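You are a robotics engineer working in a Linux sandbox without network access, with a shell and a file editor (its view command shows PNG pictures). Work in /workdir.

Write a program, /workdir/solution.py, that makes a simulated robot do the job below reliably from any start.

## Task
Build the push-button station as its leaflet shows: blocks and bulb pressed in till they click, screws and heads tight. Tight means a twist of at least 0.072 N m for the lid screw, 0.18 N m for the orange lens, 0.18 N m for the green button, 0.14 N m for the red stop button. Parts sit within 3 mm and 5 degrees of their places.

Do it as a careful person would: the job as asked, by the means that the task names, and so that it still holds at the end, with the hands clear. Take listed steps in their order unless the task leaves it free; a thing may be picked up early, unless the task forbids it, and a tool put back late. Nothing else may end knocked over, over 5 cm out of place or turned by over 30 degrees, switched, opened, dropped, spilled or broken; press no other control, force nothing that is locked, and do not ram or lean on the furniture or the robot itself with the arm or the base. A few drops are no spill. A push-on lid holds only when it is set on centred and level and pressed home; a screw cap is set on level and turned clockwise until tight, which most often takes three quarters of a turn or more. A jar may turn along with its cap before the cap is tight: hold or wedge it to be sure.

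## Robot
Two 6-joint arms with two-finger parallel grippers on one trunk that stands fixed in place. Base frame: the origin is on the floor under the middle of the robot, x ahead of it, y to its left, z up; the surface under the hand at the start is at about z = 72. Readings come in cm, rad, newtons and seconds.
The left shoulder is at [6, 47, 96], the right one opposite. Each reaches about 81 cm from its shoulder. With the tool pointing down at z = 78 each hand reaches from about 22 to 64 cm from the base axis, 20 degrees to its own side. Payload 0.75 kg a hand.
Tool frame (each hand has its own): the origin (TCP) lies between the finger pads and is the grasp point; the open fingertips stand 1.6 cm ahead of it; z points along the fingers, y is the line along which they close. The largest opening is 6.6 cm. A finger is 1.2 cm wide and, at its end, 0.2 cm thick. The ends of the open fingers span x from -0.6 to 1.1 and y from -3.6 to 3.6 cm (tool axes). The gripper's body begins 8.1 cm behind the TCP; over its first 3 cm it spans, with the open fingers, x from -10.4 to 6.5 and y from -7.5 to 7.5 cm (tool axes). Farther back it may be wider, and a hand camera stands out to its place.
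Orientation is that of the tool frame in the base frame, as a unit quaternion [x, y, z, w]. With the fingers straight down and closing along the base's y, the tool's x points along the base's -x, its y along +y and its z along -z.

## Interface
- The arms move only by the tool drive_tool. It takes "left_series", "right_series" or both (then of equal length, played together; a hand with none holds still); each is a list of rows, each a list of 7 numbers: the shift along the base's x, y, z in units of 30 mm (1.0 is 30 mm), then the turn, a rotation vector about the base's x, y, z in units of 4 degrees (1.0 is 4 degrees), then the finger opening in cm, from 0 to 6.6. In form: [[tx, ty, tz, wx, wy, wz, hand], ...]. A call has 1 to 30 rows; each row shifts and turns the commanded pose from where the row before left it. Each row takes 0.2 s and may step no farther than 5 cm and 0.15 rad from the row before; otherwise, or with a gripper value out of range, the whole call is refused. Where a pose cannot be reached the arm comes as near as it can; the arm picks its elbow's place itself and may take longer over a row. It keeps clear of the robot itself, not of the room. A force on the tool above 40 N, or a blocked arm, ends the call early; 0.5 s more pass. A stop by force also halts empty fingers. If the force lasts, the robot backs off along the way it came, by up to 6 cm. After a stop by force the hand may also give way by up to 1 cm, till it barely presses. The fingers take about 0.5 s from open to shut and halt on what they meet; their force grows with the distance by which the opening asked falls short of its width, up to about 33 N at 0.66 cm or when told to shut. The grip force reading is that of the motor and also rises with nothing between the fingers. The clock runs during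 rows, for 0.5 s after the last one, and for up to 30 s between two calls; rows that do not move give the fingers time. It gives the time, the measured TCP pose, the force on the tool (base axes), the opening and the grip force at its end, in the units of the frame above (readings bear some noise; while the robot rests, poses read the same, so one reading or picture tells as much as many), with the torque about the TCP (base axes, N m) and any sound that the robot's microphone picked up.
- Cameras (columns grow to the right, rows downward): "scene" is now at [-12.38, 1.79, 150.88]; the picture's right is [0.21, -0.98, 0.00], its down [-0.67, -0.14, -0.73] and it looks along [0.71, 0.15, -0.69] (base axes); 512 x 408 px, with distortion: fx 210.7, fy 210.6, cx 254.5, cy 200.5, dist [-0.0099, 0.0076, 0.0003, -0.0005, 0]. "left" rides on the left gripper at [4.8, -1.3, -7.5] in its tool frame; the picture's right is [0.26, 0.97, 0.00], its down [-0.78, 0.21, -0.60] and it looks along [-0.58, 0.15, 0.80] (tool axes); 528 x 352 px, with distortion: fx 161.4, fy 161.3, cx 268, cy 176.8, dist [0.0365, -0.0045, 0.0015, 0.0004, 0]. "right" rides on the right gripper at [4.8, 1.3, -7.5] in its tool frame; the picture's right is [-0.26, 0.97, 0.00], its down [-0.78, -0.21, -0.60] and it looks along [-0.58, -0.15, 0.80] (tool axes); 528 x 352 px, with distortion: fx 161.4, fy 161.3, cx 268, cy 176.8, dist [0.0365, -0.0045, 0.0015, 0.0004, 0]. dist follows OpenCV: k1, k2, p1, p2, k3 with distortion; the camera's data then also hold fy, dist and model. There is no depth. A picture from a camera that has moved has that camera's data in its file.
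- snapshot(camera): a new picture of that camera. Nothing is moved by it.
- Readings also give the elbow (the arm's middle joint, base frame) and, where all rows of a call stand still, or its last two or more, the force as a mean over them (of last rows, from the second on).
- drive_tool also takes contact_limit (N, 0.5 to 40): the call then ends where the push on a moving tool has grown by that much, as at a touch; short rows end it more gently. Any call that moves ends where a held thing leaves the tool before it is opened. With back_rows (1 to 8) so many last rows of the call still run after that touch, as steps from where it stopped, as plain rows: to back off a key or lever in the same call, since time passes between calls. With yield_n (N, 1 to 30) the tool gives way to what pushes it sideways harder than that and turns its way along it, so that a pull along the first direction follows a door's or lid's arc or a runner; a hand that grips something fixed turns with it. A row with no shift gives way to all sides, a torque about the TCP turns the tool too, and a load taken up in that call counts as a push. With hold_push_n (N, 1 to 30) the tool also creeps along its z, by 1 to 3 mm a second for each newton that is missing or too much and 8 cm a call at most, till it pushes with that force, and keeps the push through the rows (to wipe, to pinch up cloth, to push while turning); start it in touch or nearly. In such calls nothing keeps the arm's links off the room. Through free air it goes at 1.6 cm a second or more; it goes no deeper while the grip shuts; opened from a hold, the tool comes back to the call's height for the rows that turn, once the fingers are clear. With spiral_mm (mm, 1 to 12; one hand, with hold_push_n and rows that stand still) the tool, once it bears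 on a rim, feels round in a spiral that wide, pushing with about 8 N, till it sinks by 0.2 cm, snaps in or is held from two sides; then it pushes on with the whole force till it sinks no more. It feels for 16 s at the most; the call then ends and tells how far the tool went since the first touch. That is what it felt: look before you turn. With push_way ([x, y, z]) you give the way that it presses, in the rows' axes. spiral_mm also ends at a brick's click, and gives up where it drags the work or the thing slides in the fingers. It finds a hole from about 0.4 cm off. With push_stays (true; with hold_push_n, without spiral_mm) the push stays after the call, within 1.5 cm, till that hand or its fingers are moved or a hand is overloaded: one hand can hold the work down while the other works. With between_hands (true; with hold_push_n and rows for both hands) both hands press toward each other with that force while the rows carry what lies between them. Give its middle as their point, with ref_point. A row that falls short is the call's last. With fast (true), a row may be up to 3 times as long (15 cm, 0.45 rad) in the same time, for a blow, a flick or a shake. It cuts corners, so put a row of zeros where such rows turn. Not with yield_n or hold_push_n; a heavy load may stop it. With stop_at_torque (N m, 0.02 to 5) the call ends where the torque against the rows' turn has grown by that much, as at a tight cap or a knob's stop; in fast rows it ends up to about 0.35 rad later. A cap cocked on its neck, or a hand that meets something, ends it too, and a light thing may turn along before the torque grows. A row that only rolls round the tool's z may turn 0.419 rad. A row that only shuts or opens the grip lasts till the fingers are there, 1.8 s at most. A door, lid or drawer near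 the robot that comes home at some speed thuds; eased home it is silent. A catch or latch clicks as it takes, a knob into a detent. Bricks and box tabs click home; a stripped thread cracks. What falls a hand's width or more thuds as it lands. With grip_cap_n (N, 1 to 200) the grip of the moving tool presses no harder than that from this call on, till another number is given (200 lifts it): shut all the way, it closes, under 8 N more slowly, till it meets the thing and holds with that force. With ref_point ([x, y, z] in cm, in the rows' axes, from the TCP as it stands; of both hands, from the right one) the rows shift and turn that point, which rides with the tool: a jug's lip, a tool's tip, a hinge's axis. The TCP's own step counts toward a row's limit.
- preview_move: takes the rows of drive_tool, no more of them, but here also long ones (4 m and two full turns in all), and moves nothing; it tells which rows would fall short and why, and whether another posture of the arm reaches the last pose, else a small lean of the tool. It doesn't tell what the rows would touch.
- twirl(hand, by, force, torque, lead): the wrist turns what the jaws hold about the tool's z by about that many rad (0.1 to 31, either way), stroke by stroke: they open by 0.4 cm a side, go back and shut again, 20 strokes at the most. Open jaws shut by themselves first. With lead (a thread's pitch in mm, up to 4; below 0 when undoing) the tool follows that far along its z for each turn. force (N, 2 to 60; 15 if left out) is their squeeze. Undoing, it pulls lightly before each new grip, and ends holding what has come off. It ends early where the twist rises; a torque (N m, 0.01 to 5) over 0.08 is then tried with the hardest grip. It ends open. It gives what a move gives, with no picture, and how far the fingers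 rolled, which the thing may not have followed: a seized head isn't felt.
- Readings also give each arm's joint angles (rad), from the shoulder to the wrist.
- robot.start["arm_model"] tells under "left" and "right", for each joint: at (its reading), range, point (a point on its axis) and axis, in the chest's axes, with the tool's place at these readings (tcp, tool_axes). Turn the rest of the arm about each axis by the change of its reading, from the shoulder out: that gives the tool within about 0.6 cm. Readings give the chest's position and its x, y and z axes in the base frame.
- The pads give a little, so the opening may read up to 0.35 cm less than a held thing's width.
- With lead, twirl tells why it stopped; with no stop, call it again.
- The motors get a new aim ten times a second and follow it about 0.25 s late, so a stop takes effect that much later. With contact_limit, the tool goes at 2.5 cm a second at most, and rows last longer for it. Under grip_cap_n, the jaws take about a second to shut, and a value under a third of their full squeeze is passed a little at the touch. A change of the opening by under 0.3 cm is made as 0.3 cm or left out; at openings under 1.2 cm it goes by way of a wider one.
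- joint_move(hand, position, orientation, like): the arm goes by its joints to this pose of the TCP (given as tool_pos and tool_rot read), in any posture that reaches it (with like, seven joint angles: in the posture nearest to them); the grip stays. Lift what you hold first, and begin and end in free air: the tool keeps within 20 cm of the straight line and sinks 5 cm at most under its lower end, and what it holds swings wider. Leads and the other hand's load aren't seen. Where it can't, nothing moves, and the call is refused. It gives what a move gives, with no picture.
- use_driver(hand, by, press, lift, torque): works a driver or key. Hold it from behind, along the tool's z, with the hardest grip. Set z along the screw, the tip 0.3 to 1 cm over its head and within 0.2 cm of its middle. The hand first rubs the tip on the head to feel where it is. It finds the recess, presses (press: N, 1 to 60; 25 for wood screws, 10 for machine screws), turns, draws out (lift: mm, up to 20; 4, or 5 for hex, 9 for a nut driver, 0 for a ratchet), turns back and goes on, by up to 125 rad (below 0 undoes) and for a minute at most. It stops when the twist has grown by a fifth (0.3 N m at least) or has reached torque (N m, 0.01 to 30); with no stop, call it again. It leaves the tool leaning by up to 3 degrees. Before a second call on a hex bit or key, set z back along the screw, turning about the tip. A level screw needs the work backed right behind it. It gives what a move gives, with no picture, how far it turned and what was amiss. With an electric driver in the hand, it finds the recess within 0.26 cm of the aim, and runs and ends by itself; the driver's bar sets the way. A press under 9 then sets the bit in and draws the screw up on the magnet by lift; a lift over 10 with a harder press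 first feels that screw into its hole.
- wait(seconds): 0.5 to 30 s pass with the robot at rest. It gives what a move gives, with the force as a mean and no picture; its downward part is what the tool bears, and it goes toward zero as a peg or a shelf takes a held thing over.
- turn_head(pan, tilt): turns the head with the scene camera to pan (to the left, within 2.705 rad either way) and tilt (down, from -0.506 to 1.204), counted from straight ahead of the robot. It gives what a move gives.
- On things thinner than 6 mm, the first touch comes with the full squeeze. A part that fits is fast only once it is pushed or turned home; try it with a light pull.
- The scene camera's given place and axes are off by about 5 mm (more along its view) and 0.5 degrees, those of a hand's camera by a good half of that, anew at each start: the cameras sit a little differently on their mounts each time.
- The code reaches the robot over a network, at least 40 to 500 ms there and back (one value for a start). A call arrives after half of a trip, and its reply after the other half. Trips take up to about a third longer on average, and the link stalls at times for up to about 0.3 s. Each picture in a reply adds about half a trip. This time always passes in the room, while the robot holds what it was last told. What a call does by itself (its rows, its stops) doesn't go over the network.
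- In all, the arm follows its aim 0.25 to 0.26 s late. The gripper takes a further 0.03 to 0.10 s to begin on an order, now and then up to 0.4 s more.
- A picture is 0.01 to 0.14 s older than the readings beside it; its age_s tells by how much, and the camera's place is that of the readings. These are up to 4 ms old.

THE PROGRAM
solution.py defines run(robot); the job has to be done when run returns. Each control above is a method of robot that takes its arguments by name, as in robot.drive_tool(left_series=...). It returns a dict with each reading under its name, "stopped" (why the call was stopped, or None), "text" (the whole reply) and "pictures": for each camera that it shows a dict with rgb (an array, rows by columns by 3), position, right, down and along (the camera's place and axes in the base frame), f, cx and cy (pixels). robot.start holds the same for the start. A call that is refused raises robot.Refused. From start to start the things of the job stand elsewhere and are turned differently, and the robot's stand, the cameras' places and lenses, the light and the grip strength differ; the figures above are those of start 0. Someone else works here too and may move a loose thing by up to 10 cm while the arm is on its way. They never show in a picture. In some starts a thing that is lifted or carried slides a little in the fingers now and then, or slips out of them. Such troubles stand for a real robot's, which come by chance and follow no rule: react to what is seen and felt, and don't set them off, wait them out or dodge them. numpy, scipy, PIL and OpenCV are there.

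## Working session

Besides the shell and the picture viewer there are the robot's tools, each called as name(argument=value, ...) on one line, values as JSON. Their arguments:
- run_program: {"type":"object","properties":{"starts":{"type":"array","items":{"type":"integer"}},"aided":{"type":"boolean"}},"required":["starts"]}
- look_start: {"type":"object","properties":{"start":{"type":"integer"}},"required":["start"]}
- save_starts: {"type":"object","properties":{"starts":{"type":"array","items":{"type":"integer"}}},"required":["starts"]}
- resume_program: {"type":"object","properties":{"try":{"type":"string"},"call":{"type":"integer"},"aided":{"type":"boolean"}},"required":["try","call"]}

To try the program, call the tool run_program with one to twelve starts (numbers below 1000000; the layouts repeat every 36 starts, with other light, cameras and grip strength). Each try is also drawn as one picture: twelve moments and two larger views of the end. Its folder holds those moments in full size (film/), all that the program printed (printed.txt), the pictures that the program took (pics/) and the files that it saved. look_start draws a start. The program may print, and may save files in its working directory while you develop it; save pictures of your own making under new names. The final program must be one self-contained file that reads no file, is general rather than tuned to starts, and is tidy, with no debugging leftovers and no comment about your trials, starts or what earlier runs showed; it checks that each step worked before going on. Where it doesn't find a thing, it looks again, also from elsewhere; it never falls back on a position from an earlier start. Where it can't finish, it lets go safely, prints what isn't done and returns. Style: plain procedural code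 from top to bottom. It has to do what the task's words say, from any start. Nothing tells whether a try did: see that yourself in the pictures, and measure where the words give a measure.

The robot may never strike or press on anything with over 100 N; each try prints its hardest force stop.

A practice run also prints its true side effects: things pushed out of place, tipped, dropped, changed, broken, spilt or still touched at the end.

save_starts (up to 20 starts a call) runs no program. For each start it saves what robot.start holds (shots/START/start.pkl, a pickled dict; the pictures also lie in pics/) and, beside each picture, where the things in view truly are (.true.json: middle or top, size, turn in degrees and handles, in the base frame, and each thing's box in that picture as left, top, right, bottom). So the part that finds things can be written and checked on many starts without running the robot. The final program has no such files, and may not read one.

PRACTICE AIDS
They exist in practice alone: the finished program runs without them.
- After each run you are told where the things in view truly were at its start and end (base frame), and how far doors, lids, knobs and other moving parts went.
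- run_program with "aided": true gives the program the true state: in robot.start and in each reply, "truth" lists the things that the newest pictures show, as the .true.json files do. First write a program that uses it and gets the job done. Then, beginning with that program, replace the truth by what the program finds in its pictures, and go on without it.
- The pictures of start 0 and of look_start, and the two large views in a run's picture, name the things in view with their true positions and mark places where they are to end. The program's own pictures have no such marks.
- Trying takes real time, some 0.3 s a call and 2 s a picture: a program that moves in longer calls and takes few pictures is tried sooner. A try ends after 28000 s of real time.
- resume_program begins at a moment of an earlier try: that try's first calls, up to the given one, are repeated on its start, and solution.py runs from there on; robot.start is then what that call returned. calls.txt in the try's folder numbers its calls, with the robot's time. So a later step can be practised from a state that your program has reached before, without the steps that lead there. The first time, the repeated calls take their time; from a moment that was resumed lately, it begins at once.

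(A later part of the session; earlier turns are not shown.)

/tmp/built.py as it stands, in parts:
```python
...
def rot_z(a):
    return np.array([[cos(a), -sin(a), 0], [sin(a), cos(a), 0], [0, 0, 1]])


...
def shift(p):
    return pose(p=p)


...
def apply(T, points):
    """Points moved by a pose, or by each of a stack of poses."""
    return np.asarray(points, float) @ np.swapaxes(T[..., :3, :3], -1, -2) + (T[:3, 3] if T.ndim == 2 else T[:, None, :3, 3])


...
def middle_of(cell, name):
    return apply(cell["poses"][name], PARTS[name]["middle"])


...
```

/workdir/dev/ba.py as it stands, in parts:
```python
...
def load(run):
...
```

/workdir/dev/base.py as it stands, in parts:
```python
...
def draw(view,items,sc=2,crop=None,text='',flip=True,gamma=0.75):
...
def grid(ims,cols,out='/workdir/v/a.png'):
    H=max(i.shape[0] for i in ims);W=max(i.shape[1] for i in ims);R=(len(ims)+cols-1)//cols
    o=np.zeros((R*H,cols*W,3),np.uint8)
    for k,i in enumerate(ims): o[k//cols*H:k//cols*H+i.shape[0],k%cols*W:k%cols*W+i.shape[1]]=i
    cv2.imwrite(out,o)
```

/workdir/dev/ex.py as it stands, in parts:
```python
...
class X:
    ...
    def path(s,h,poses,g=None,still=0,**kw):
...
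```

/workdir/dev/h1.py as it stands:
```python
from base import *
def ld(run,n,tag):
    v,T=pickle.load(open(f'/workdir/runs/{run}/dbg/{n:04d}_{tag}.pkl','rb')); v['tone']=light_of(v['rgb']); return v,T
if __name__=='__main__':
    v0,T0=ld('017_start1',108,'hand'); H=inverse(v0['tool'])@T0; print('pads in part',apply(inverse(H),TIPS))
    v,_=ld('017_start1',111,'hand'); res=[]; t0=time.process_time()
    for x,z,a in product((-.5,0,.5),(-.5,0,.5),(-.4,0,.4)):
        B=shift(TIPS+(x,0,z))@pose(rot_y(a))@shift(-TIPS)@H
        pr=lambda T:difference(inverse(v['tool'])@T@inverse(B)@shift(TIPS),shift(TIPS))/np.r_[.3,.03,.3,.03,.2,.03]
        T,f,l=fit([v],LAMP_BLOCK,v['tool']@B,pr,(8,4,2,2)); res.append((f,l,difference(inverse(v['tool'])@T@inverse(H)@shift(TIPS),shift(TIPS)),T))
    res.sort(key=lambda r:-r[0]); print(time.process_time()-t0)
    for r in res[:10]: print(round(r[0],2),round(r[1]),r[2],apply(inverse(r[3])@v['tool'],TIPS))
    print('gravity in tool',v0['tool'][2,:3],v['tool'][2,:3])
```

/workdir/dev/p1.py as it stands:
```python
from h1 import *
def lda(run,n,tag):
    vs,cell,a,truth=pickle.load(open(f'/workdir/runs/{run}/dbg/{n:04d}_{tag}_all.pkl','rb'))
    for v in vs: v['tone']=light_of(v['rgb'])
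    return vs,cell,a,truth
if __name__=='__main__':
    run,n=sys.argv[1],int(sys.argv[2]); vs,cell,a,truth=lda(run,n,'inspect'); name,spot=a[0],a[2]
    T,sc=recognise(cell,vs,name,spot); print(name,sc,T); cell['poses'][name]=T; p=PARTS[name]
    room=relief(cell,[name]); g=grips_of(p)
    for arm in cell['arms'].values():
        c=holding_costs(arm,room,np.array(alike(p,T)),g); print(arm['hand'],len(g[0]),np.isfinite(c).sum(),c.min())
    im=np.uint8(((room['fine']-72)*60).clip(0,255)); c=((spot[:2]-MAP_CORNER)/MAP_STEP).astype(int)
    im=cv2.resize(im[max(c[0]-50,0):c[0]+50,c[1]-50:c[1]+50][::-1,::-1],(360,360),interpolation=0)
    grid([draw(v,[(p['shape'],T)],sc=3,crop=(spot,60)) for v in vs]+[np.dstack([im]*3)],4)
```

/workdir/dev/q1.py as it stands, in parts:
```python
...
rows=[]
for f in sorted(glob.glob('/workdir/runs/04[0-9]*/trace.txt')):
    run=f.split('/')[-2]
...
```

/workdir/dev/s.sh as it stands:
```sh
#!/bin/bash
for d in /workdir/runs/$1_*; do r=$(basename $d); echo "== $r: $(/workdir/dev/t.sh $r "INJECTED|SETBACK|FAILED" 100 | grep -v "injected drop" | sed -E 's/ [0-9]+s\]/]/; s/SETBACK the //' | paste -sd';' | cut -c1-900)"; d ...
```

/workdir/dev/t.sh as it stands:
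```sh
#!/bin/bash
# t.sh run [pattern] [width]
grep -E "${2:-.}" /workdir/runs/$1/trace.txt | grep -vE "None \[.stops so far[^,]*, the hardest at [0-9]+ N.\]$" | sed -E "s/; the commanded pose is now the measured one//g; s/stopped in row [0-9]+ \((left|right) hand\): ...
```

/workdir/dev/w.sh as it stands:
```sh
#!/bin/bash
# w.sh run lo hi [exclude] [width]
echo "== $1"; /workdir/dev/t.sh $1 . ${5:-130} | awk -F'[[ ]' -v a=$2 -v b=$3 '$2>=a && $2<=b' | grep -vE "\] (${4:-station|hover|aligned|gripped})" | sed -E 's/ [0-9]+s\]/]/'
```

run_program(starts=[84,85,86,87,88,89,90,91,92,93,94,95], aided=true)

```text
start 84: the program ran to its end; ended at 1037 s after 638 calls; force stops 0; side effects: none; picture: runs/057_start84/film.png
truly, at the start (base frame, cm): station lid middle [43.8, -5.0, 74.8], turned -90.0 degrees; white legend plate middle [60.6, 25.0, 73.3], turned -90.0 degrees; black legend plate middle [39.8, 21.6, 73.3], turned -86.0 degrees; red legend plate middle [60.6, 36.4, 72.4], turned -11.0 degrees; white lamp block middle [44.5, 8.2, 73.8], turned 46.0 degrees; green switch block middle [70.2, 22.1, 73.3], turned 20.0 degrees; red switch block middle [67.0, 26.2, 73.8], turned -6.0 degrees; pilot bulb middle [38.2, 12.9, 73.5], turned -26.0 degrees; orange lens middle [37.6, -36.1, 74.2], turned 63.0 degrees; green button middle [36.4, -23.6, 73.8], turned -60.0 degrees; red stop button middle [35.0, -15.8, 74.3], turned -27.0 degrees; button kit board middle [51.3, -5.0, 73.6], turned -90.0 degrees; station case middle [55.3, -5.0, 74.8], turned -90.0 degrees; red screwdriver middle [60.3, -29.5, 74.4], turned 90.0 degrees
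truly, at the end (base frame, cm): station lid middle [43.8, -5.0, 74.8], turned -90.0 degrees; white legend plate middle [60.6, 25.0, 73.3], turned -90.0 degrees; black legend plate middle [39.8, 21.6, 73.3], turned -86.0 degrees; red legend plate middle [60.6, 36.4, 72.4], turned -11.0 degrees; white lamp block middle [55.3, -0.4, 75.7], turned -90.0 degrees; green switch block middle [78.1, 22.5, 72.9], turned -100.0 degrees; red switch block middle [67.0, 26.2, 73.8], turned -6.0 degrees; lid screw middle [52.3, -21.8, 74.9], turned -90.0 degrees; lid screw middle [52.3, -26.2, 74.9], turned -90.0 degrees; orange lens middle [37.6, -36.1, 74.2], turned 63.0 degrees; green button middle [36.4, -23.6, 73.8], turned -60.0 degrees; red stop button middle [35.0, -15.8, 74.3], turned -27.0 degrees; red screwdriver middle [60.3, -29.5, 74.4], turned 90.0 degrees
FAILED fit the green switch block

start 85: the program crashed; ended at 950 s after 527 calls; force stops 0; side effects: pb lid is still touched; picture: runs/057_start85/film.png
truly, at the start (base frame, cm): station lid middle [36.2, 5.2, 74.8], turned -55.0 degrees; white legend plate middle [45.3, 44.5, 72.9], turned 53.0 degrees; black legend plate middle [47.6, 29.0, 73.3], turned -90.0 degrees; red legend plate middle [56.5, 46.8, 72.4], turned -62.0 degrees; white lamp block middle [48.3, 22.5, 74.5], turned -90.0 degrees; green switch block middle [64.2, 28.1, 73.4], turned 0.0 degrees; red switch block middle [64.9, 15.2, 73.3], turned -23.0 degrees; pilot bulb middle [36.5, 19.9, 73.5], turned -45.0 degrees; lid screw middle [47.3, -11.8, 74.9], turned -90.0 degrees; lid screw middle [47.3, -16.2, 74.9], turned -90.0 degrees; orange lens middle [33.1, -21.1, 74.2], turned -82.0 degrees; green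 button middle [37.6, -10.3, 73.8], turned -33.0 degrees; red stop button middle [33.9, -30.8, 74.3], turned -67.0 degrees; red screwdriver middle [55.3, -19.5, 74.4], turned 90.0 degrees; button kit board middle [46.3, 5.0, 73.6], turned -90.0 degrees; station case middle [50.3, 5.0, 74.8], turned -90.0 degrees
truly, at the end (base frame, cm): station lid middle [49.7, 5.5, 84.7], turned -82.0 degrees; white legend plate middle [45.3, 44.6, 72.9], turned 53.0 degrees; black legend plate middle [47.6, 29.0, 73.3], turned -90.0 degrees; red legend plate middle [56.5, 46.8, 72.4], turned -62.0 degrees; white lamp block middle [50.1, 9.8, 75.7], turned -90.0 degrees; green switch block middle [50.1, 5.2, 75.9], turned 90.0 degrees; red switch block middle [50.1, 0.6, 75.9], turned 89.0 degrees; lid screw middle [47.3, -11.8, 74.9], turned -90.0 degrees; lid screw middle [47.3, -16.2, 74.9], turned -90.0 degrees; orange lens middle [33.1, -21.1, 74.2], turned -82.0 degrees; green button middle [37.6, -10.3, 73.8], turned -33.0 degrees; red stop button middle [33.9, -30.8, 74.3], turned -68.0 degrees; station case middle [50.1, 5.2, 74.8], turned -90.0 degrees; button kit board middle [46.3, 5.0, 73.6], turned -90.0 degrees; red screwdriver middle [55.3, -19.5, 74.4], turned 90.0 degrees; button station leaflet middle [80.6, 11.2, 85.3], turned -91.0 degrees
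Traceback (most recent call last):
  File "solution.py", line 3, in run
    def run(robot): whole(robot,tries=5)
                    ~~~~~^^^^^^^^^^^^^^^
  File "/workdir/dev/devrun.py", line 55, in whole
    if not attempt(cell,*a,tries=tries):
           ~~~~~~~^^^^^^^^^^^^^^^^^^^^^
  File "/workdir/src/90_run.py", line 41, in attempt
    free_hands(cell)
    ~~~~~~~~~~^^^^^^
  File "/workdir/src/90_run.py", line 24, in free_hands
    (lay_driver_down if name == "screwdriver" and "driver's rest" in cell else lay_aside)(cell, arm)
    ~~~~~~~~~~~~~~~~~~~~~~~~~~~~~~~~~~~~~~~~~~~~~~~~~~~~~~~~~~~~~~~~~~~~~~~~~~~~~~~~~~~~~^^^^^^^^^^^
  File "/workdir/src/80_handling.py", line 172, in lay_aside
    places, tolls = zip(*[(T, toll) for place, toll in resting_places(cell, room, part) for T in alike(part, place)])
    ^^^^^^^^^^^^^
ValueError: not enough values to unpack (expected 2, got 0)

start 86: the program ran to its end; ended at 4137 s after 2217 calls; force stops 0; side effects: none; picture: runs/057_start86/film.png
truly, at the start (base frame, cm): station lid middle [36.2, -2.9, 74.8], turned -72.0 degrees; white legend plate middle [59.6, 34.5, 72.9], turned -57.0 degrees; black legend plate middle [47.6, 19.0, 73.3], turned -90.0 degrees; red legend plate middle [47.6, 25.5, 73.3], turned -90.0 degrees; white lamp block middle [31.6, 13.6, 73.8], turned 178.0 degrees; green switch block middle [63.7, 26.4, 73.6], turned 9.0 degrees; red switch block middle [61.9, 8.4, 73.8], turned 26.0 degrees; pilot bulb middle [44.7, 31.4, 73.5], turned 1.0 degrees; lid screw middle [47.3, -21.8, 74.9], turned -90.0 degrees; lid screw middle [47.3, -26.2, 74.9], turned -90.0 degrees; orange lens middle [35.2, -36.8, 74.2], turned 38.0 degrees; green button middle [46.9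, -41.4, 73.8], turned 85.0 degrees; red stop button middle [32.8, -23.5, 74.3], turned -94.0 degrees; button kit board middle [46.3, -5.0, 73.6], turned -90.0 degrees; station case middle [50.3, -5.0, 74.8], turned -90.0 degrees; red screwdriver middle [55.3, -29.5, 74.4], turned 90.0 degrees
truly, at the end (base frame, cm): station lid middle [49.7, -4.8, 78.3], turned -90.0 degrees; white legend plate middle [49.0, -0.3, 79.7], turned -90.0 degrees; black legend plate middle [49.0, -4.8, 79.7], turned -90.0 degrees; red legend plate middle [49.0, -9.8, 79.7], turned -91.0 degrees; lid screw middle [49.7, -12.6, 77.7], turned -91.0 degrees; lid screw middle [49.7, 3.0, 77.7], turned 43.0 degrees; orange lens middle [49.7, -0.2, 80.8], turned -171.0 degrees; green button middle [49.7, -4.8, 80.4], turned 90.0 degrees; red stop button middle [49.7, -9.4, 81.0], turned -87.0 degrees; red screwdriver middle [55.2, -29.6, 74.4], turned 90.0 degrees

start 87: the program ran to its end; ended at 3042 s after 1986 calls; force stops 0; side effects: none; picture: runs/057_start87/film.png
truly, at the start (base frame, cm): station lid middle [37.6, 6.8, 74.8], turned -110.0 degrees; white legend plate middle [55.6, 35.0, 73.3], turned -90.0 degrees; black legend plate middle [40.4, 43.4, 73.0], turned 5.0 degrees; red legend plate middle [47.6, 35.5, 73.3], turned -90.0 degrees; white lamp block middle [34.3, 27.8, 73.8], turned 76.0 degrees; green switch block middle [60.1, 12.1, 73.8], turned 165.0 degrees; red switch block middle [59.4, 21.4, 73.8], turned 85.0 degrees; pilot bulb middle [40.3, 18.8, 73.5], turned -45.0 degrees; lid screw middle [47.3, -11.8, 74.9], turned -90.0 degrees; lid screw middle [47.3, -16.2, 74.9], turned -90.0 degrees; orange lens middle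 [32.6, -5.7, 74.2], turned 70.0 degrees; green button middle [39.9, -6.0, 73.8], turned 151.0 degrees; red stop button middle [32.5, -19.1, 74.3], turned -16.0 degrees; button kit board middle [46.3, 5.0, 73.6], turned -90.0 degrees; station case middle [50.3, 5.0, 74.8], turned -90.0 degrees; red screwdriver middle [55.3, -19.5, 74.4], turned 90.0 degrees
truly, at the end (base frame, cm): station lid middle [49.9, 4.9, 78.3], turned -90.0 degrees; white legend plate middle [49.3, 9.5, 79.7], turned -90.0 degrees; black legend plate middle [49.3, 4.9, 79.7], turned -88.0 degrees; red legend plate middle [49.2, 0.3, 79.7], turned -91.0 degrees; lid screw middle [49.9, 12.7, 77.7], turned -95.0 degrees; orange lens middle [49.9, 9.5, 80.8], turned 41.0 degrees; green button middle [49.9, 4.9, 80.4], turned 174.0 degrees; red stop button middle [49.9, 0.3, 81.0], turned -11.0 degrees; red screwdriver middle [55.2, -19.7, 74.4], turned 90.0 degrees

start 88: the program ran to its end; ended at 2794 s after 1794 calls; force stops 0; side effects: none; picture: runs/057_start88/film.png
truly, at the start (base frame, cm): station lid middle [33.8, 0.0, 74.8], turned -90.0 degrees; white legend plate middle [49.9, 40.0, 72.4], turned 80.0 degrees; black legend plate middle [31.8, 18.0, 73.3], turned -177.0 degrees; red legend plate middle [42.6, 30.5, 73.3], turned -90.0 degrees; white lamp block middle [26.2, 8.8, 73.8], turned 77.0 degrees; green switch block middle [59.7, 31.0, 72.9], turned -75.0 degrees; red switch block middle [54.5, 23.1, 73.8], turned 94.0 degrees; pilot bulb middle [33.5, 26.6, 73.5], turned 63.0 degrees; lid screw middle [42.3, -16.8, 74.9], turned -90.0 degrees; lid screw middle [42.3, -21.2, 74.9], turned -90.0 degrees; orange lens middle [25.2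, -7.6, 74.2], turned -149.0 degrees; green button middle [31.6, -38.1, 73.4], turned 98.0 degrees; red stop button middle [27.5, -18.6, 74.3], turned -122.0 degrees; station case middle [45.3, 0.0, 74.8], turned -90.0 degrees; button kit board middle [41.3, 0.0, 73.6], turned -90.0 degrees; red screwdriver middle [50.3, -24.5, 74.4], turned 90.0 degrees
truly, at the end (base frame, cm): station lid middle [44.9, 0.0, 78.3], turned -91.0 degrees; white legend plate middle [44.3, 4.6, 79.7], turned -90.0 degrees; black legend plate middle [44.2, 0.0, 79.7], turned -89.0 degrees; red legend plate middle [44.1, -4.5, 79.7], turned -92.0 degrees; lid screw middle [44.9, -7.8, 77.7], turned -62.0 degrees; lid screw middle [45.0, 7.8, 77.7], turned -94.0 degrees; orange lens middle [44.9, 4.6, 80.8], turned -118.0 degrees; green button middle [44.9, 0.0, 80.4], turned -166.0 degrees; red stop button middle [44.9, -4.6, 81.0], turned -117.0 degrees; red screwdriver middle [50.2, -24.7, 74.4], turned 91.0 degrees

start 89: the program ran to its end; ended at 2260 s after 1374 calls; force stops 0; side effects: none; picture: runs/057_start89/film.png
truly, at the start (base frame, cm): station lid middle [33.8, -5.0, 74.8], turned -90.0 degrees; white legend plate middle [40.8, 36.0, 72.4], turned -14.0 degrees; black legend plate middle [29.4, 7.7, 73.3], turned -61.0 degrees; red legend plate middle [55.6, 36.4, 72.4], turned -17.0 degrees; white lamp block middle [26.1, 2.3, 73.8], turned -87.0 degrees; green switch block middle [56.3, 15.3, 73.8], turned 18.0 degrees; red switch block middle [59.1, 5.2, 73.5], turned 0.0 degrees; pilot bulb middle [46.1, 8.6, 73.5], turned -45.0 degrees; lid screw middle [42.3, -21.8, 74.9], turned -90.0 degrees; lid screw middle [42.3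, -26.2, 74.9], turned -90.0 degrees; orange lens middle [27.1, -39.1, 74.2], turned 180.0 degrees; green button middle [25.2, -19.5, 73.8], turned 171.0 degrees; red stop button middle [27.3, -31.6, 74.3], turned 133.0 degrees; red screwdriver middle [50.3, -29.5, 74.4], turned 90.0 degrees; station case middle [45.3, -5.0, 74.8], turned -90.0 degrees; button kit board middle [41.3, -5.0, 73.6], turned -90.0 degrees
truly, at the end (base frame, cm): station lid middle [33.8, -5.0, 74.8], turned -90.0 degrees; white legend plate middle [40.8, 36.0, 72.4], turned -14.0 degrees; black legend plate middle [29.4, 7.7, 73.3], turned -61.0 degrees; red legend plate middle [55.6, 36.4, 72.4], turned -17.0 degrees; white lamp block middle [45.3, -0.4, 75.7], turned 90.0 degrees; green switch block middle [45.3, -5.0, 75.9], turned 90.0 degrees; red switch block middle [45.3, -9.6, 75.9], turned 89.0 degrees; lid screw middle [42.3, -21.8, 74.9], turned -90.0 degrees; lid screw middle [42.3, -26.2, 74.9], turned -90.0 degrees; orange lens middle [27.1, -39.1, 74.2], turned 180.0 degrees; green button middle [25.2, -19.5, 73.8], turned 170.0 degrees; red stop button middle [27.3, -31.6, 74.3], turned 133.0 degrees; red screwdriver middle [50.3, -29.5, 74.4], turned 90.0 degrees
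FAILED fit the bulb

start 90: the program ran to its end; ended at 3293 s after 2117 calls; force stops 0; side effects: none; picture: runs/057_start90/film.png
truly, at the start (base frame, cm): station lid middle [33.8, -5.0, 74.8], turned -90.0 degrees; white legend plate middle [50.6, 25.0, 73.3], turned -90.0 degrees; black legend plate middle [27.1, 4.7, 73.3], turned -97.0 degrees; red legend plate middle [39.9, 35.6, 72.4], turned 90.0 degrees; white lamp block middle [30.6, 11.4, 73.8], turned 43.0 degrees; green switch block middle [58.1, 19.0, 73.7], turned 0.0 degrees; red switch block middle [57.8, 6.1, 73.8], turned -18.0 degrees; pilot bulb middle [28.3, -12.3, 73.5], turned -3.0 degrees; lid screw middle [42.3, -21.8, 74.9], turned -90.0 degrees; lid screw middle [42.3, -26.2, 74.9], turned -90.0 degrees; orange lens middle [26.7, -16.8, 74.2], turned 150.0 degrees; green button middle [28.0, -23.1, 73.8], turned 127.0 degrees; red stop button middle [36.0, -18.8, 74.3], turned -17.0 degrees; button kit board middle [41.3, -5.0, 73.6], turned -90.0 degrees; station case middle [45.3, -5.0, 74.8], turned -90.0 degrees; red screwdriver middle [50.3, -29.5, 74.4], turned 90.0 degrees
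truly, at the end (base frame, cm): station lid middle [45.0, -5.2, 78.3], turned -89.0 degrees; white legend plate middle [44.3, -0.6, 79.7], turned -90.0 degrees; black legend plate middle [44.3, -5.2, 79.7], turned -88.0 degrees; red legend plate middle [44.4, -9.9, 79.7], turned -89.0 degrees; lid screw middle [45.1, -13.0, 77.7], turned -51.0 degrees; lid screw middle [45.0, 2.6, 77.7], turned -76.0 degrees; orange lens middle [44.9, -0.6, 80.8], turned 146.0 degrees; green button middle [45.0, -5.2, 80.4], turned 141.0 degrees; red stop button middle [45.0, -9.8, 81.0], turned -56.0 degrees; red screwdriver middle [50.1, -29.6, 74.4], turned 90.0 degrees

start 91: the program ran to its end; ended at 3308 s after 2120 calls; force stops 0; side effects: none; picture: runs/057_start91/film.png
truly, at the start (base frame, cm): station lid middle [38.8, -5.0, 74.8], turned -90.0 degrees; white legend plate middle [55.0, 35.3, 72.4], turned -25.0 degrees; black legend plate middle [47.6, 19.0, 73.3], turned -90.0 degrees; red legend plate middle [47.6, 35.3, 72.4], turned -78.0 degrees; white lamp block middle [36.5, 13.2, 73.8], turned -135.0 degrees; green switch block middle [64.4, 17.7, 73.3], turned 0.0 degrees; red switch block middle [64.1, 11.8, 73.4], turned -4.0 degrees; pilot bulb middle [31.0, 4.1, 73.5], turned 18.0 degrees; lid screw middle [47.3, -21.8, 74.9], turned -90.0 degrees; lid screw middle [47.3, -26.2, 74.9], turned -90.0 degrees; orange lens middle [33.1, -23.0, 74.2], turned 74.0 degrees; green button middle [32.6, -42.9, 73.5], turned 179.0 degrees; red stop button middle [31.6, -16.5, 74.3], turned 37.0 degrees; button kit board middle [46.3, -5.0, 73.6], turned -90.0 degrees; station case middle [50.3, -5.0, 74.8], turned -90.0 degrees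; red screwdriver middle [55.3, -29.5, 74.4], turned 90.0 degrees
truly, at the end (base frame, cm): station lid middle [50.5, -5.3, 78.3], turned -92.0 degrees; white legend plate middle [50.0, -0.7, 79.7], turned -91.0 degrees; black legend plate middle [49.8, -5.3, 79.7], turned -90.0 degrees; red legend plate middle [49.7, -9.9, 79.7], turned -91.0 degrees; lid screw middle [50.3, -13.2, 77.7], turned -85.0 degrees; lid screw middle [50.8, 2.4, 77.7], turned -84.0 degrees; orange lens middle [50.6, -0.7, 80.8], turned 55.0 degrees; green button middle [50.5, -5.3, 80.4], turned -81.0 degrees; red stop button middle [50.4, -9.9, 81.0], turned 39.0 degrees; red screwdriver middle [55.1, -29.9, 74.4], turned 90.0 degrees

start 92: the program ran to its end; ended at 2923 s after 1867 calls; force stops 0; side effects: none; picture: runs/057_start92/film.png
truly, at the start (base frame, cm): station lid middle [33.8, 0.0, 74.8], turned -90.0 degrees; white legend plate middle [54.7, 40.2, 72.4], turned -5.0 degrees; black legend plate middle [29.9, 27.9, 73.3], turned 55.0 degrees; red legend plate middle [44.1, 39.4, 72.4], turned 118.0 degrees; white lamp block middle [28.7, 20.6, 73.8], turned -67.0 degrees; green switch block middle [51.8, 15.0, 73.8], turned -155.0 degrees; red switch block middle [56.8, 13.5, 73.8], turned 0.0 degrees; lid screw middle [42.3, -16.8, 74.9], turned -90.0 degrees; lid screw middle [42.3, -21.2, 74.9], turned -90.0 degrees; orange lens middle [33.6, -14.9, 74.2], turned -8.0 degrees; green button middle [25.2, -14.9, 73.8], turned -178.0 degrees; red stop button middle [26.2, 9.0, 74.3], turned -151.0 degrees; station case middle [45.3, 0.0, 74.8], turned -90.0 degrees; button kit board middle [41.3, 0.0, 73.6], turned -90.0 degrees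; red screwdriver middle [50.3, -24.5, 74.4], turned 90.0 degrees; button station leaflet middle [74.9, 5.7, 85.3], turned -92.0 degrees
truly, at the end (base frame, cm): station lid middle [45.5, 0.3, 78.3], turned -89.0 degrees; white legend plate middle [44.8, 4.9, 79.7], turned -90.0 degrees; black legend plate middle [44.8, 0.3, 79.7], turned -91.0 degrees; red legend plate middle [44.9, -4.3, 79.7], turned -90.0 degrees; lid screw middle [45.5, 8.1, 77.7], turned -13.0 degrees; orange lens middle [45.5, 4.9, 80.8], turned -7.0 degrees; green button middle [45.5, 0.3, 80.4], turned 171.0 degrees; red stop button middle [45.6, -4.3, 81.0], turned -133.0 degrees; red screwdriver middle [49.7, -24.6, 74.4], turned 90.0 degrees

start 93: the program ran to its end; ended at 3105 s after 1868 calls; force stops 0; side effects: none; picture: runs/057_start93/film.png
truly, at the start (base frame, cm): station lid middle [32.5, -0.8, 74.8], turned -78.0 degrees; white legend plate middle [50.9, 35.9, 72.4], turned -30.0 degrees; black legend plate middle [31.1, 14.4, 73.3], turned 77.0 degrees; red legend plate middle [42.4, 31.7, 73.3], turned 100.0 degrees; white lamp block middle [44.2, 10.7, 73.8], turned 150.0 degrees; green switch block middle [58.9, 13.6, 73.5], turned 0.0 degrees; red switch block middle [56.6, 7.6, 73.8], turned -17.0 degrees; pilot bulb middle [33.3, 26.3, 73.5], turned -12.0 degrees; lid screw middle [42.3, -21.8, 74.9], turned -90.0 degrees; lid screw middle [42.3, -26.2, 74.9], turned -90.0 degrees; orange lens middle [24.9, -33.6, 74.2], turned 111.0 degrees; green button middle [24.1, -23.3, 73.5], turned -161.0 degrees; red stop button middle [32.6, -18.7, 74.3], turned 48.0 degrees; red screwdriver middle [50.3, -29.5, 74.4], turned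 90.0 degrees; station case middle [45.3, -5.0, 74.8], turned -90.0 degrees; button kit board middle [41.3, -5.0, 73.6], turned -90.0 degrees
truly, at the end (base frame, cm): station lid middle [45.2, -5.0, 78.3], turned -92.0 degrees; white legend plate middle [44.7, -0.4, 79.7], turned -91.0 degrees; black legend plate middle [44.6, -5.0, 79.7], turned -91.0 degrees; red legend plate middle [44.4, -9.6, 79.7], turned -92.0 degrees; lid screw middle [45.0, -12.8, 77.7], turned -88.0 degrees; lid screw middle [45.5, 2.8, 77.7], turned -78.0 degrees; orange lens middle [45.3, -0.4, 80.8], turned 76.0 degrees; green button middle [45.2, -5.0, 80.4], turned 168.0 degrees; red stop button middle [45.1, -9.6, 81.0], turned 46.0 degrees; red screwdriver middle [50.5, -29.5, 74.4], turned 91.0 degrees

start 94: the program ran to its end; ended at 3730 s after 2106 calls; force stops 0; side effects: none; picture: runs/057_start94/film.png
truly, at the start (base frame, cm): station lid middle [38.8, 0.0, 74.8], turned -90.0 degrees; white legend plate middle [55.3, 37.4, 73.3], turned -173.0 degrees; black legend plate middle [31.8, 7.6, 73.3], turned -150.0 degrees; red legend plate middle [49.6, 39.2, 72.9], turned -8.0 degrees; white lamp block middle [46.1, 14.5, 73.8], turned 141.0 degrees; green switch block middle [61.4, 27.2, 73.8], turned 72.0 degrees; red switch block middle [60.1, 13.9, 73.8], turned 49.0 degrees; pilot bulb middle [40.9, 26.3, 73.5], turned -16.0 degrees; lid screw middle [47.3, -16.8, 74.9], turned -90.0 degrees; lid screw middle [47.3, -21.2, 74.9], turned -90.0 degrees; orange lens middle [33.5, -36.3, 74.2], turned -142.0 degrees; green button middle [34.6, -23.2, 73.8], turned 110.0 degrees; red stop button middle [31.7, -10.5, 74.3], turned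 180.0 degrees; red screwdriver middle [55.3, -24.5, 74.4], turned 90.0 degrees; button kit board middle [46.3, 0.0, 73.6], turned -90.0 degrees; station case middle [50.3, 0.0, 74.8], turned -90.0 degrees
truly, at the end (base frame, cm): station lid middle [49.8, -0.1, 78.3], turned -90.0 degrees; white legend plate middle [49.1, 4.5, 79.7], turned -90.0 degrees; black legend plate middle [49.1, -0.1, 79.7], turned -89.0 degrees; red legend plate middle [49.1, -4.8, 79.7], turned -89.0 degrees; lid screw middle [49.9, -7.9, 77.7], turned -119.0 degrees; lid screw middle [49.8, 7.7, 77.7], turned 170.0 degrees; orange lens middle [49.8, 4.5, 80.8], turned -111.0 degrees; green button middle [49.8, -0.1, 80.4], turned 107.0 degrees; red stop button middle [49.8, -4.7, 81.0], turned 166.0 degrees; red screwdriver middle [55.1, -24.6, 74.4], turned 90.0 degrees

start 95: the program ran to its end; ended at 2948 s after 1803 calls; force stops 0; side effects: none; picture: runs/057_start95/film.png
truly, at the start (base frame, cm): station lid middle [33.8, 0.0, 74.8], turned -90.0 degrees; white legend plate middle [55.1, 34.0, 73.3], turned -49.0 degrees; black legend plate middle [29.7, 29.5, 73.3], turned 25.0 degrees; red legend plate middle [48.7, 39.9, 72.4], turned -93.0 degrees; white lamp block middle [27.0, 18.8, 73.8], turned -175.0 degrees; green switch block middle [58.5, 9.6, 73.7], turned -6.0 degrees; red switch block middle [58.8, 22.2, 73.5], turned -9.0 degrees; pilot bulb middle [44.7, 15.2, 73.5], turned 55.0 degrees; lid screw middle [42.3, -21.2, 74.9], turned -90.0 degrees; orange lens middle [39.3, -36.8, 74.2], turned 174.0 degrees; green button middle [25.2, -35.2, 73.8], turned -30.0 degrees; red stop button middle [26.5, 2.9, 74.3], turned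 -125.0 degrees; station case middle [45.3, 0.0, 74.8], turned -90.0 degrees; button kit board middle [41.3, 0.0, 73.6], turned -90.0 degrees; red screwdriver middle [50.3, -24.5, 74.4], turned 90.0 degrees
truly, at the end (base frame, cm): station lid middle [45.0, -0.1, 78.3], turned -91.0 degrees; white legend plate middle [44.5, 4.5, 79.7], turned -90.0 degrees; black legend plate middle [44.4, -0.1, 79.7], turned -89.0 degrees; red legend plate middle [44.3, -4.7, 79.7], turned -90.0 degrees; lid screw middle [45.1, 7.7, 77.7], turned -97.0 degrees; orange lens middle [45.1, 4.5, 80.8], turned -147.0 degrees; green button middle [45.0, -0.1, 80.4], turned -34.0 degrees; red stop button middle [45.0, -4.7, 81.0], turned 89.0 degrees; red screwdriver middle [50.1, -24.7, 74.4], turned 89.0 degrees
```

```bash
cd /workdir; dev/s.sh 057
```

```text
== 057_start84: [306] left arm stopped: out of reach;[319] left arm stopped: out of reach;[424] left arm stopped: out of reach;[529] left arm stopped: out of reach;[634] left arm stopped: out of reach;[634] FAILED fit the green switch block
== 057_start85: [457] lid does not sit in its place;[525] lid has slid in the fingers
== 057_start86: [114] left arm stopped: the held thing left the tool;[941] left screw did not go in
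== 057_start87: [115] white lamp block was not gripped
== 057_start88: 
== 057_start89: [511] bulb was not found;[634] bulb was not found;[881] bulb was not found;[1125] bulb was not found;[1369] bulb was not found;[1369] FAILED fit the bulb
== 057_start90: [623] orange lens is not where it was;[1400] black plate has slid in the fingers
== 057_start91: 
== 057_start92: 
== 057_start93: 
== 057_start94: [887] left screw did not go in;[1150] right arm stopped: the held thing left the tool
== 057_start95: 
```

```bash
cd /workdir/dev; python - <<'E'
from p1 import *
ims=[]
for run in ('057_start86','050_start78','057_start94'):
    for f in sorted(glob.glob(f'/workdir/runs/{run}/dbg/*check_all.pkl')):
        n=int(os.path.basename(f)[:4])
        if n<900: continue
        vs,cell,a,truth=lda(run,n,'check'); name=a[0]
        if name[:3]=='red':
            t=truth['red legend plate']; l=truth['station lid']; print(run,n,name,round(a[1],2),a[2],t['centre'],t['size'],t['yaw'],t['tilt'],l['centre'],l['yaw'])
            last=vs,cell
    vs,cell=last
    if run!='057_start94': ims+=[draw(v,[(PLATE,cell['poses']['case']@cell['fitted']['red plate'])][:k],sc=4,crop=(middle_of(cell,'red plate'),45)) for v in vs for k in (1,)]
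grid(ims,3)
E
cd ..; dev/w.sh 057_start84 150 320 "station|aligned|hand" 170 | tail -22; dev/w.sh 057_start85 400 527 "station|aligned" 140; dev/w.sh 057_start89 330 520 "station|aligned" 140 | tail -22
```

```text
057_start86 1654 red plate 0.78 [-0.003  0.03   0.025  0.01   0.004 -0.007] [37.0, -16.8, 79.7] [3.1, 4.5, 0.9] -89.0 0 [37.6, -12.2, 78.3] -89.0
057_start86 2026 red plate 0.77 [ 0.025  0.013  0.016  0.008  0.012 -0.019] [36.6, -17.2, 79.7] [3.1, 4.5, 0.9] -88.0 0 [37.0, -12.7, 78.3] -88.0
057_start86 2071 red stop button 0.75 [ 0.105  0.042  0.295  0.027 -0.049 -0.004] [36.5, -17.3, 79.7] [3.1, 4.5, 0.9] -89.0 0 [37.0, -12.7, 78.3] -88.0
057_start86 2140 red stop button 0.81 [-0.052 -0.053 -0.003 -0.023  0.026 -0.   ] [36.3, -17.8, 79.7] [3.1, 4.5, 0.9] -89.0 1 [36.8, -12.8, 78.3] -88.0
057_start86 2149 red plate 0.54 [ 0.057 -0.276  0.371  0.003 -0.146  0.022] [36.3, -17.8, 79.7] [3.1, 4.5, 0.9] -89.0 1 [36.8, -12.8, 78.3] -88.0
050_start78 1354 red plate 0.77 [-0.011  0.059  0.018  0.012  0.012  0.019] [36.7, -16.3, 79.7] [3.1, 4.5, 0.9] -90.0 0 [37.5, -11.8, 78.3] -92.0
050_start78 1591 red plate 0.75 [0.016 0.033 0.007 0.007 0.004 0.01 ] [36.4, -16.4, 79.7] [3.1, 4.5, 0.9] -89.0 0 [37.1, -11.8, 78.3] -90.0
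050_start78 1629 red stop button 0.73 [ 0.03   0.025  0.297  0.002 -0.003  0.01 ] [36.4, -16.4, 79.7] [3.1, 4.5, 0.9] -89.0 0 [37.1, -11.8, 78.3] -90.0
050_start78 1690 red stop button 0.77 [-0.025 -0.047  0.004 -0.021  0.016  0.008] [36.4, -16.9, 79.7] [3.1, 4.5, 0.9] -89.0 1 [37.0, -11.9, 78.3] -90.0
050_start78 1696 red plate 0.52 [ 0.024  0.004  0.191  0.065 -0.069  0.032] [36.4, -16.9, 79.7] [3.1, 4.5, 0.9] -89.0 1 [37.0, -11.9, 78.3] -90.0
057_start94 1648 red plate 0.79 [-0.017 -0.026  0.027 -0.002  0.01   0.006] [36.6, -17.8, 79.7] [3.1, 4.5, 0.9] -87.0 0 [37.0, -13.1, 78.3] -87.0
057_start94 1916 red plate 0.77 [0.007 0.002 0.009 0.004 0.009 0.003] [35.9, -18.4, 79.7] [3.1, 4.5, 0.9] -84.0 0 [36.1, -13.7, 78.3] -84.0
057_start94 1962 red stop button 0.76 [ 0.114  0.053  0.301  0.021 -0.049 -0.012] [35.9, -18.4, 79.7] [3.1, 4.5, 0.9] -84.0 0 [36.1, -13.8, 78.3] -84.0
057_start94 2029 red stop button 0.79 [ 0.138  0.083  0.013  0.04  -0.064  0.01 ] [35.8, -18.5, 79.7] [3.1, 4.5, 0.9] -84.0 0 [36.0, -13.9, 78.3] -85.0
057_start94 2038 red plate 0.65 [ 0.008  0.011 -0.003  0.001 -0.005 -0.006] [35.8, -18.5, 79.7] [3.1, 4.5, 0.9] -84.0 0 [36.0, -13.9, 78.3] -85.0
== 057_start84
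[163] lower .121 [.035 .094 .309 .01 -.002 .004] [-6.1 -3.1 4.4]
[173] lower .26 [-.053 .111 .17 -. . .004] [-3.5 -2.2 .8]
[177] settled white lamp block [.015 .119 .088 -.01 -.002 -.007] [-3.8 -2.8 3.]
[178] press 8 [55.555 -.103 76.906] [2. -.8 12.5]
[179] ['heard: snap']
[179] press 12 [55.537 -.128 76.814] [-4.2 -3. 15.7]
[192] check white lamp block .838 [-.008 .018 -.032 .003 .009 -.004]
[192] CHECKPOINT fit the green switch block cpu 20 real 292
[203] inspect green switch block 0 [70.498 21.848 73.131]
[295] survey .76
[304] inspect green switch block .641 [78.207 22.31 72.858]
[306] ['left hand out of reach, approached as far as the arm can: row 11 (row 11: joint 2 at its end (1 is at the shoulder); short by .3 cm and .035 rad)']
[306] SETBACK the left arm stopped: out of reach
[317] inspect green switch block .625 [78.301 22.337 72.827]
[319] ['left hand out of reach, approached as far as the arm can: row 11 (row 11: joint 2 at its end (1 is at the shoulder); short by .5 cm and .07 rad)']
[319] SETBACK the left arm stopped: out of reach
== 057_start85
[405] grip 2.07 2.18 [-.032 .128 .012 -.014 -.008 .]
[407] hand .8 [-.015 .001 -.024 -.015 .006 .001] 2.07
[410] hand .825 [.002 .002 -.001 . -.001 .] 2.07
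[412] hand .824 [-.001 -.001 .001 . -.001 -.] 2.07
[420] lower -.009 [.136 -.126 .399 -.003 -.009 -.007] [-2.7 -.2 4.]
[424] hand .814 [.084 .007 .225 .004 -.012 -.024] 2.07
[426] hand .822 [.001 . -.001 . -.002 -.] 2.05
[432] lower -.219 [.176 -.059 .609 -.008 -.011 -.004] [.3 .2 2.]
[433] it sank and bears again, or is held from two sides ['the left tool went since the first touch: [-.08, .04, -.58]'
[433] felt [.068 -.036 .019 -.006 -.008 -.001] [-.53 .56 2.13]
[434] hand .809 [-.004 .002 -.004 -. .012 -.001] 2.05
[434] settled lid [.02 -.061 -.028 .002 -.003 .001] [-.53 .56 2.13]
[446] check lid .811 [.23 -.003 .197 . .074 .003]
[457] check lid .702 [.228 .044 .197 -.006 .074 .001]
[457] SETBACK the lid does not sit in its place
[470] inspect lid .723 [49.667 5.333 78.481]
[470] PLAN lid left True 2.18 [.277 -.001 -.961] [.342 -.003 -.94]
[473] hover .838 [-.005 .014 .023 .003 .005 .001]
[482] grip 2.07 2.18 [.15 .091 -.051 -.005 -.008 -.006]
[484] hand .796 [-.045 -.001 .027 -.001 -.002 -.] 2.07
[487] hand .825 [-.003 -.002 .002 -. .001 -.] 2.07
[489] hand .826 [-. .001 -.001 . -.001 -.] 2.07
[496] lower -.143 [.205 -.148 .533 -.005 -.009 -.007] [-.3 -.6 3.1]
[500] hand .819 [-.002 -.001 .001 .003 -.006 -.008] 2.07
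[502] hand .829 [. .001 -.001 . -. .] 2.07
[511] lower -.245 [.227 -.068 .635 -.014 -.016 -.004] [-.8 1.1 5.2]
[512] ['the left tool went since the first touch: [-.12, .38, -.12]']
[512] felt [.028 .396 .547 -. -.001 -.021] [-.69 .73 3.51]
[516] hand .141 [-.056 .03 .178 .016 .024 -.028] 2.07
[519] hand .187 [.166 -.032 -.068 -.029 -.035 -.023] 2.07
[522] hand .152 [-.217 -.037 -.061 .001 -.05 .023] 2.07
[525] hand .157 [.008 .058 .082 .022 .131 .014] 2.07
[525] SETBACK the lid has slid in the fingers
[527] hand .161 [.011 -.017 -.069 -.017 -.086 -.021] 2.07
== 057_start89
[330] hand .729 [-.006 -.014 -.037 -.014 -.021 -.002] 1.69
[335] hand .657 [.009 .007 -.019 .009 .004 .002] 1.69
[345] lower .259 [-.007 -.042 .171 -.014 -.006 .003] [-3.5 2.3 3.1]
[346] hand .623 [.012 .007 .002 -.009 .014 -.017] 1.69
[346] settled red switch block [-.04 .009 .107 .002 -.003 .017] [-3.5 2.3 3.1]
[347] press 8 [45.122 -10.342 76.916] [.1 -.9 9.8]
[348] press 12 [45.149 -10.324 76.926] [-2.2 1. 14.2]
[349] press 16 [45.161 -10.321 76.921] [-1.8 1.4 18.5]
[350] ['heard: snap']
[350] press 20 [45.125 -10.288 76.83] [-1.9 1. 22.4]
[363] check red switch block .757 [.01 -.059 -.017 -.015 -.001 -.017]
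[363] CHECKPOINT fit the bulb cpu 35 real 569
[372] inspect bulb .047 [57.061 30.369 73.55]
[381] inspect bulb 0 [50.061 30.445 73.55]
[390] inspect bulb 0 [27.041 28.695 73.55]
[482] survey .717
[491] inspect bulb .069 [42.035 -17.513 73.763]
[502] inspect bulb 0 [27.066 30.157 73.55]
[511] inspect bulb 0 [45.28 4.452 76.56]
[511] SETBACK the bulb was not found
```

View /workdir/v/a.png

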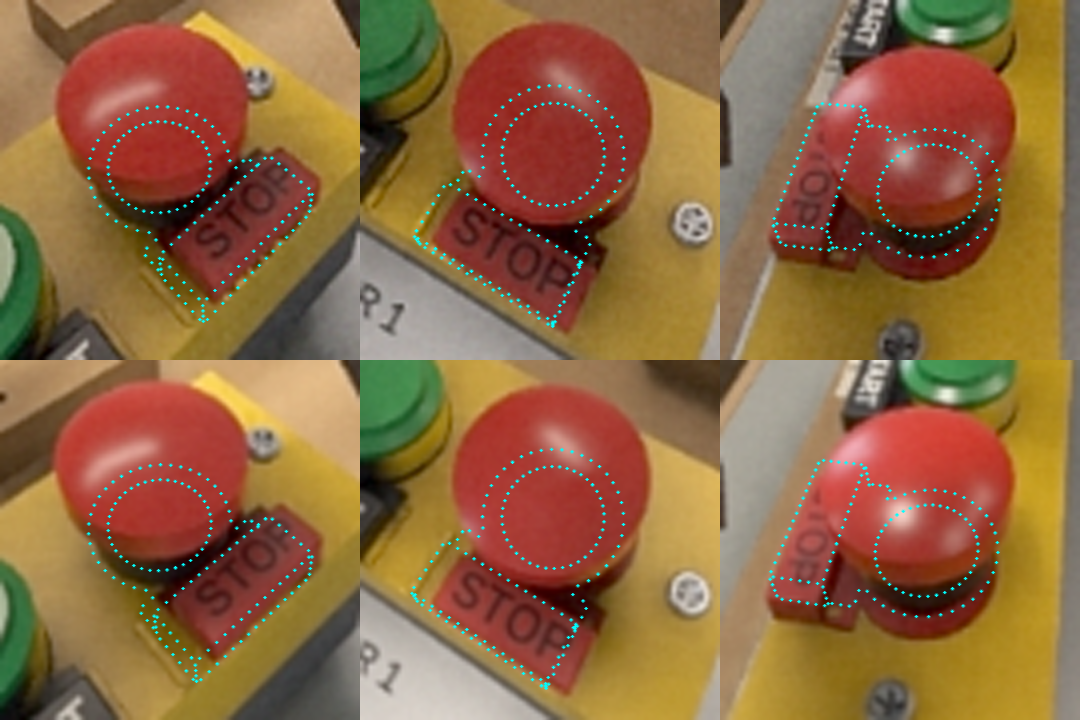

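```bash
cd /workdir/dev; cat > plates.py <<'E'
from p1 import *
import re
cnt=0
for run in sorted(sum([glob.glob(f'/workdir/runs/{p}_*') for p in sys.argv[1:]],[])):
    if not os.path.exists(run+'/trace.txt'): continue
    turned=False
    for l in open(run+'/trace.txt'):
        if 'CHECKPOINT' in l: turned=False
        if '] turned' in l: turned=True
        m=re.match(r'\[(\d+) .*\] check (green button|orange lens|red stop button)',l)
        if m and turned:
            f=f'{run}/dbg/{int(m[1]):04d}_check_all.pkl'
            if not os.path.exists(f): continue
            truth=pickle.load(open(f,'rb'))[3]; pl=dict(zip(HEADS,PLATES))[m[2]]
            if not truth: continue
            t,h,l=truth[pl.replace(' ',' legend ')],truth[m[2]],truth['station lid']; cnt+=1
            off=rot_z(-radians(l['yaw']+90))@(np.array(t['centre'])-h['centre'])+(0.67,0,0)
            if hypot(*off[:2])>0.14 or abs(t['yaw']-l['yaw'])>2 or t['tilt']>0: print(run[-11:],m[1],pl,off[:2],t['yaw']-l['yaw'],t['tilt'])
print(cnt)
E
python plates.py '03?' '04?' '05?'; cd ..; dev/w.sh 057_start86 2071 2140 "station|aligned|hand|the torque" 140; dev/w.sh 050_start78 1629 1690 "station|aligned|hand|the torque" 140; cd dev; python - <<'E'
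from base import *
ims=[]
for run,lo,hi in (('057_start86',2072,2139),('050_start78',1630,1689)):
    for f in sorted(glob.glob(f'/workdir/runs/{run}/dbg/*_station.pkl')):
        n=int(os.path.basename(f)[:4])
        if lo<=n<=hi:
            v,T=pickle.load(open(f,'rb')); P=T@shift(PARTS['red plate']['place']); ims.append(draw(v,[(PLATE,P)],sc=4,crop=(apply(P,(-1,0,0.5)),42),text=f'{run} {n}'))
grid(ims,4)
E
```

```text
040_start28 1377 black plate [0.07 0.1 ] -13.0 3
041_start16 1554 red plate [0.37 0.5 ] -55.0 3
042_start16 1595 red plate [0.47 0.5 ] -64.0 3
046_start56 1606 white plate [-0.132 -0.086] 0.0 0
048_start58 1439 black plate [0.701 0.599] 262.0 0
048_start59 1736 black plate [-0.127  0.07 ] -1.0 0
048_start60 1350 black plate [-0.13  0.1 ] -2.0 0
049_start20 1468 black plate [0.07 0.01] 1.0 4
050_start77 1597 red plate [-0.03   0.024] -8.0 3
050_start78 1690 red plate [ 0.07 -0.4 ] 1.0 1
055_start77 1898 red plate [0.039 0.039] -6.0 3
057_start86 2140 red plate [ 0.056 -0.379] -1.0 1
162
== 057_start86
[2071] check red stop button .75 [.105 .042 .295 .027 -.049 -.004]
[2080] gripped [-.016 .036 .087] [.47 .62 8.57] 3.64
[2082] turned red stop button .112 inf .1 [-.1 1.6 -.2] 3.64 [(81.1, 33.0)]
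[2095] gripped [-.065 -.009 .04] [.52 -.99 7.83] 3.61
[2097] turned red stop button .112 inf .06 [-1.8 -2. 5.9] 3.61 [(81.0, 73.0)]
[2111] gripped [.067 -.002 .103] [.8 -.92 6.84] 3.64
[2113] turned red stop button .112 1.202 -.2 [.9 -.5 .2] 3.64 [(81.0, 5.0)]
[2126] gripped [-.043 -.038 .006] [-.97 .11 7.65] 3.64
[2128] turned red stop button .175 .061 -.26 [-.4 -.4 1.9] 3.64 [(81.0, 2.0)]
[2140] check red stop button .814 [-.052 -.053 -.003 -.023 .026 -.]
== 050_start78
[1629] check red stop button .731 [.03 .025 .297 .002 -.003 .01]
[1636] gripped [.015 .023 .062] [-.12 -.28 2.48] 3.62
[1638] turned red stop button .112 inf .05 [-1.8 -1.1 2.6] 3.62 [(81.1, -42.0)]
[1650] gripped [.01 .023 .012] [.19 .39 2.28] 3.64
[1652] turned red stop button .112 inf .06 [. .5 3.7] 3.64 [(81.0, -2.0)]
[1664] gripped [-.077 .04 .101] [-.33 .39 2.75] 3.62
[1666] turned red stop button .112 1.34 -.16 [1.1 .6 1.1] 3.62 [(81.0, -79.0)]
[1678] gripped [-.066 .034 .05] [1.09 .42 5.54] 3.6
[1680] turned red stop button .175 .33 -.27 [-1.1 -.7 -.4] 3.6 [(81.0, 264.0)]
[1690] check red stop button .772 [-.025 -.047 .004 -.021 .016 .008]
```

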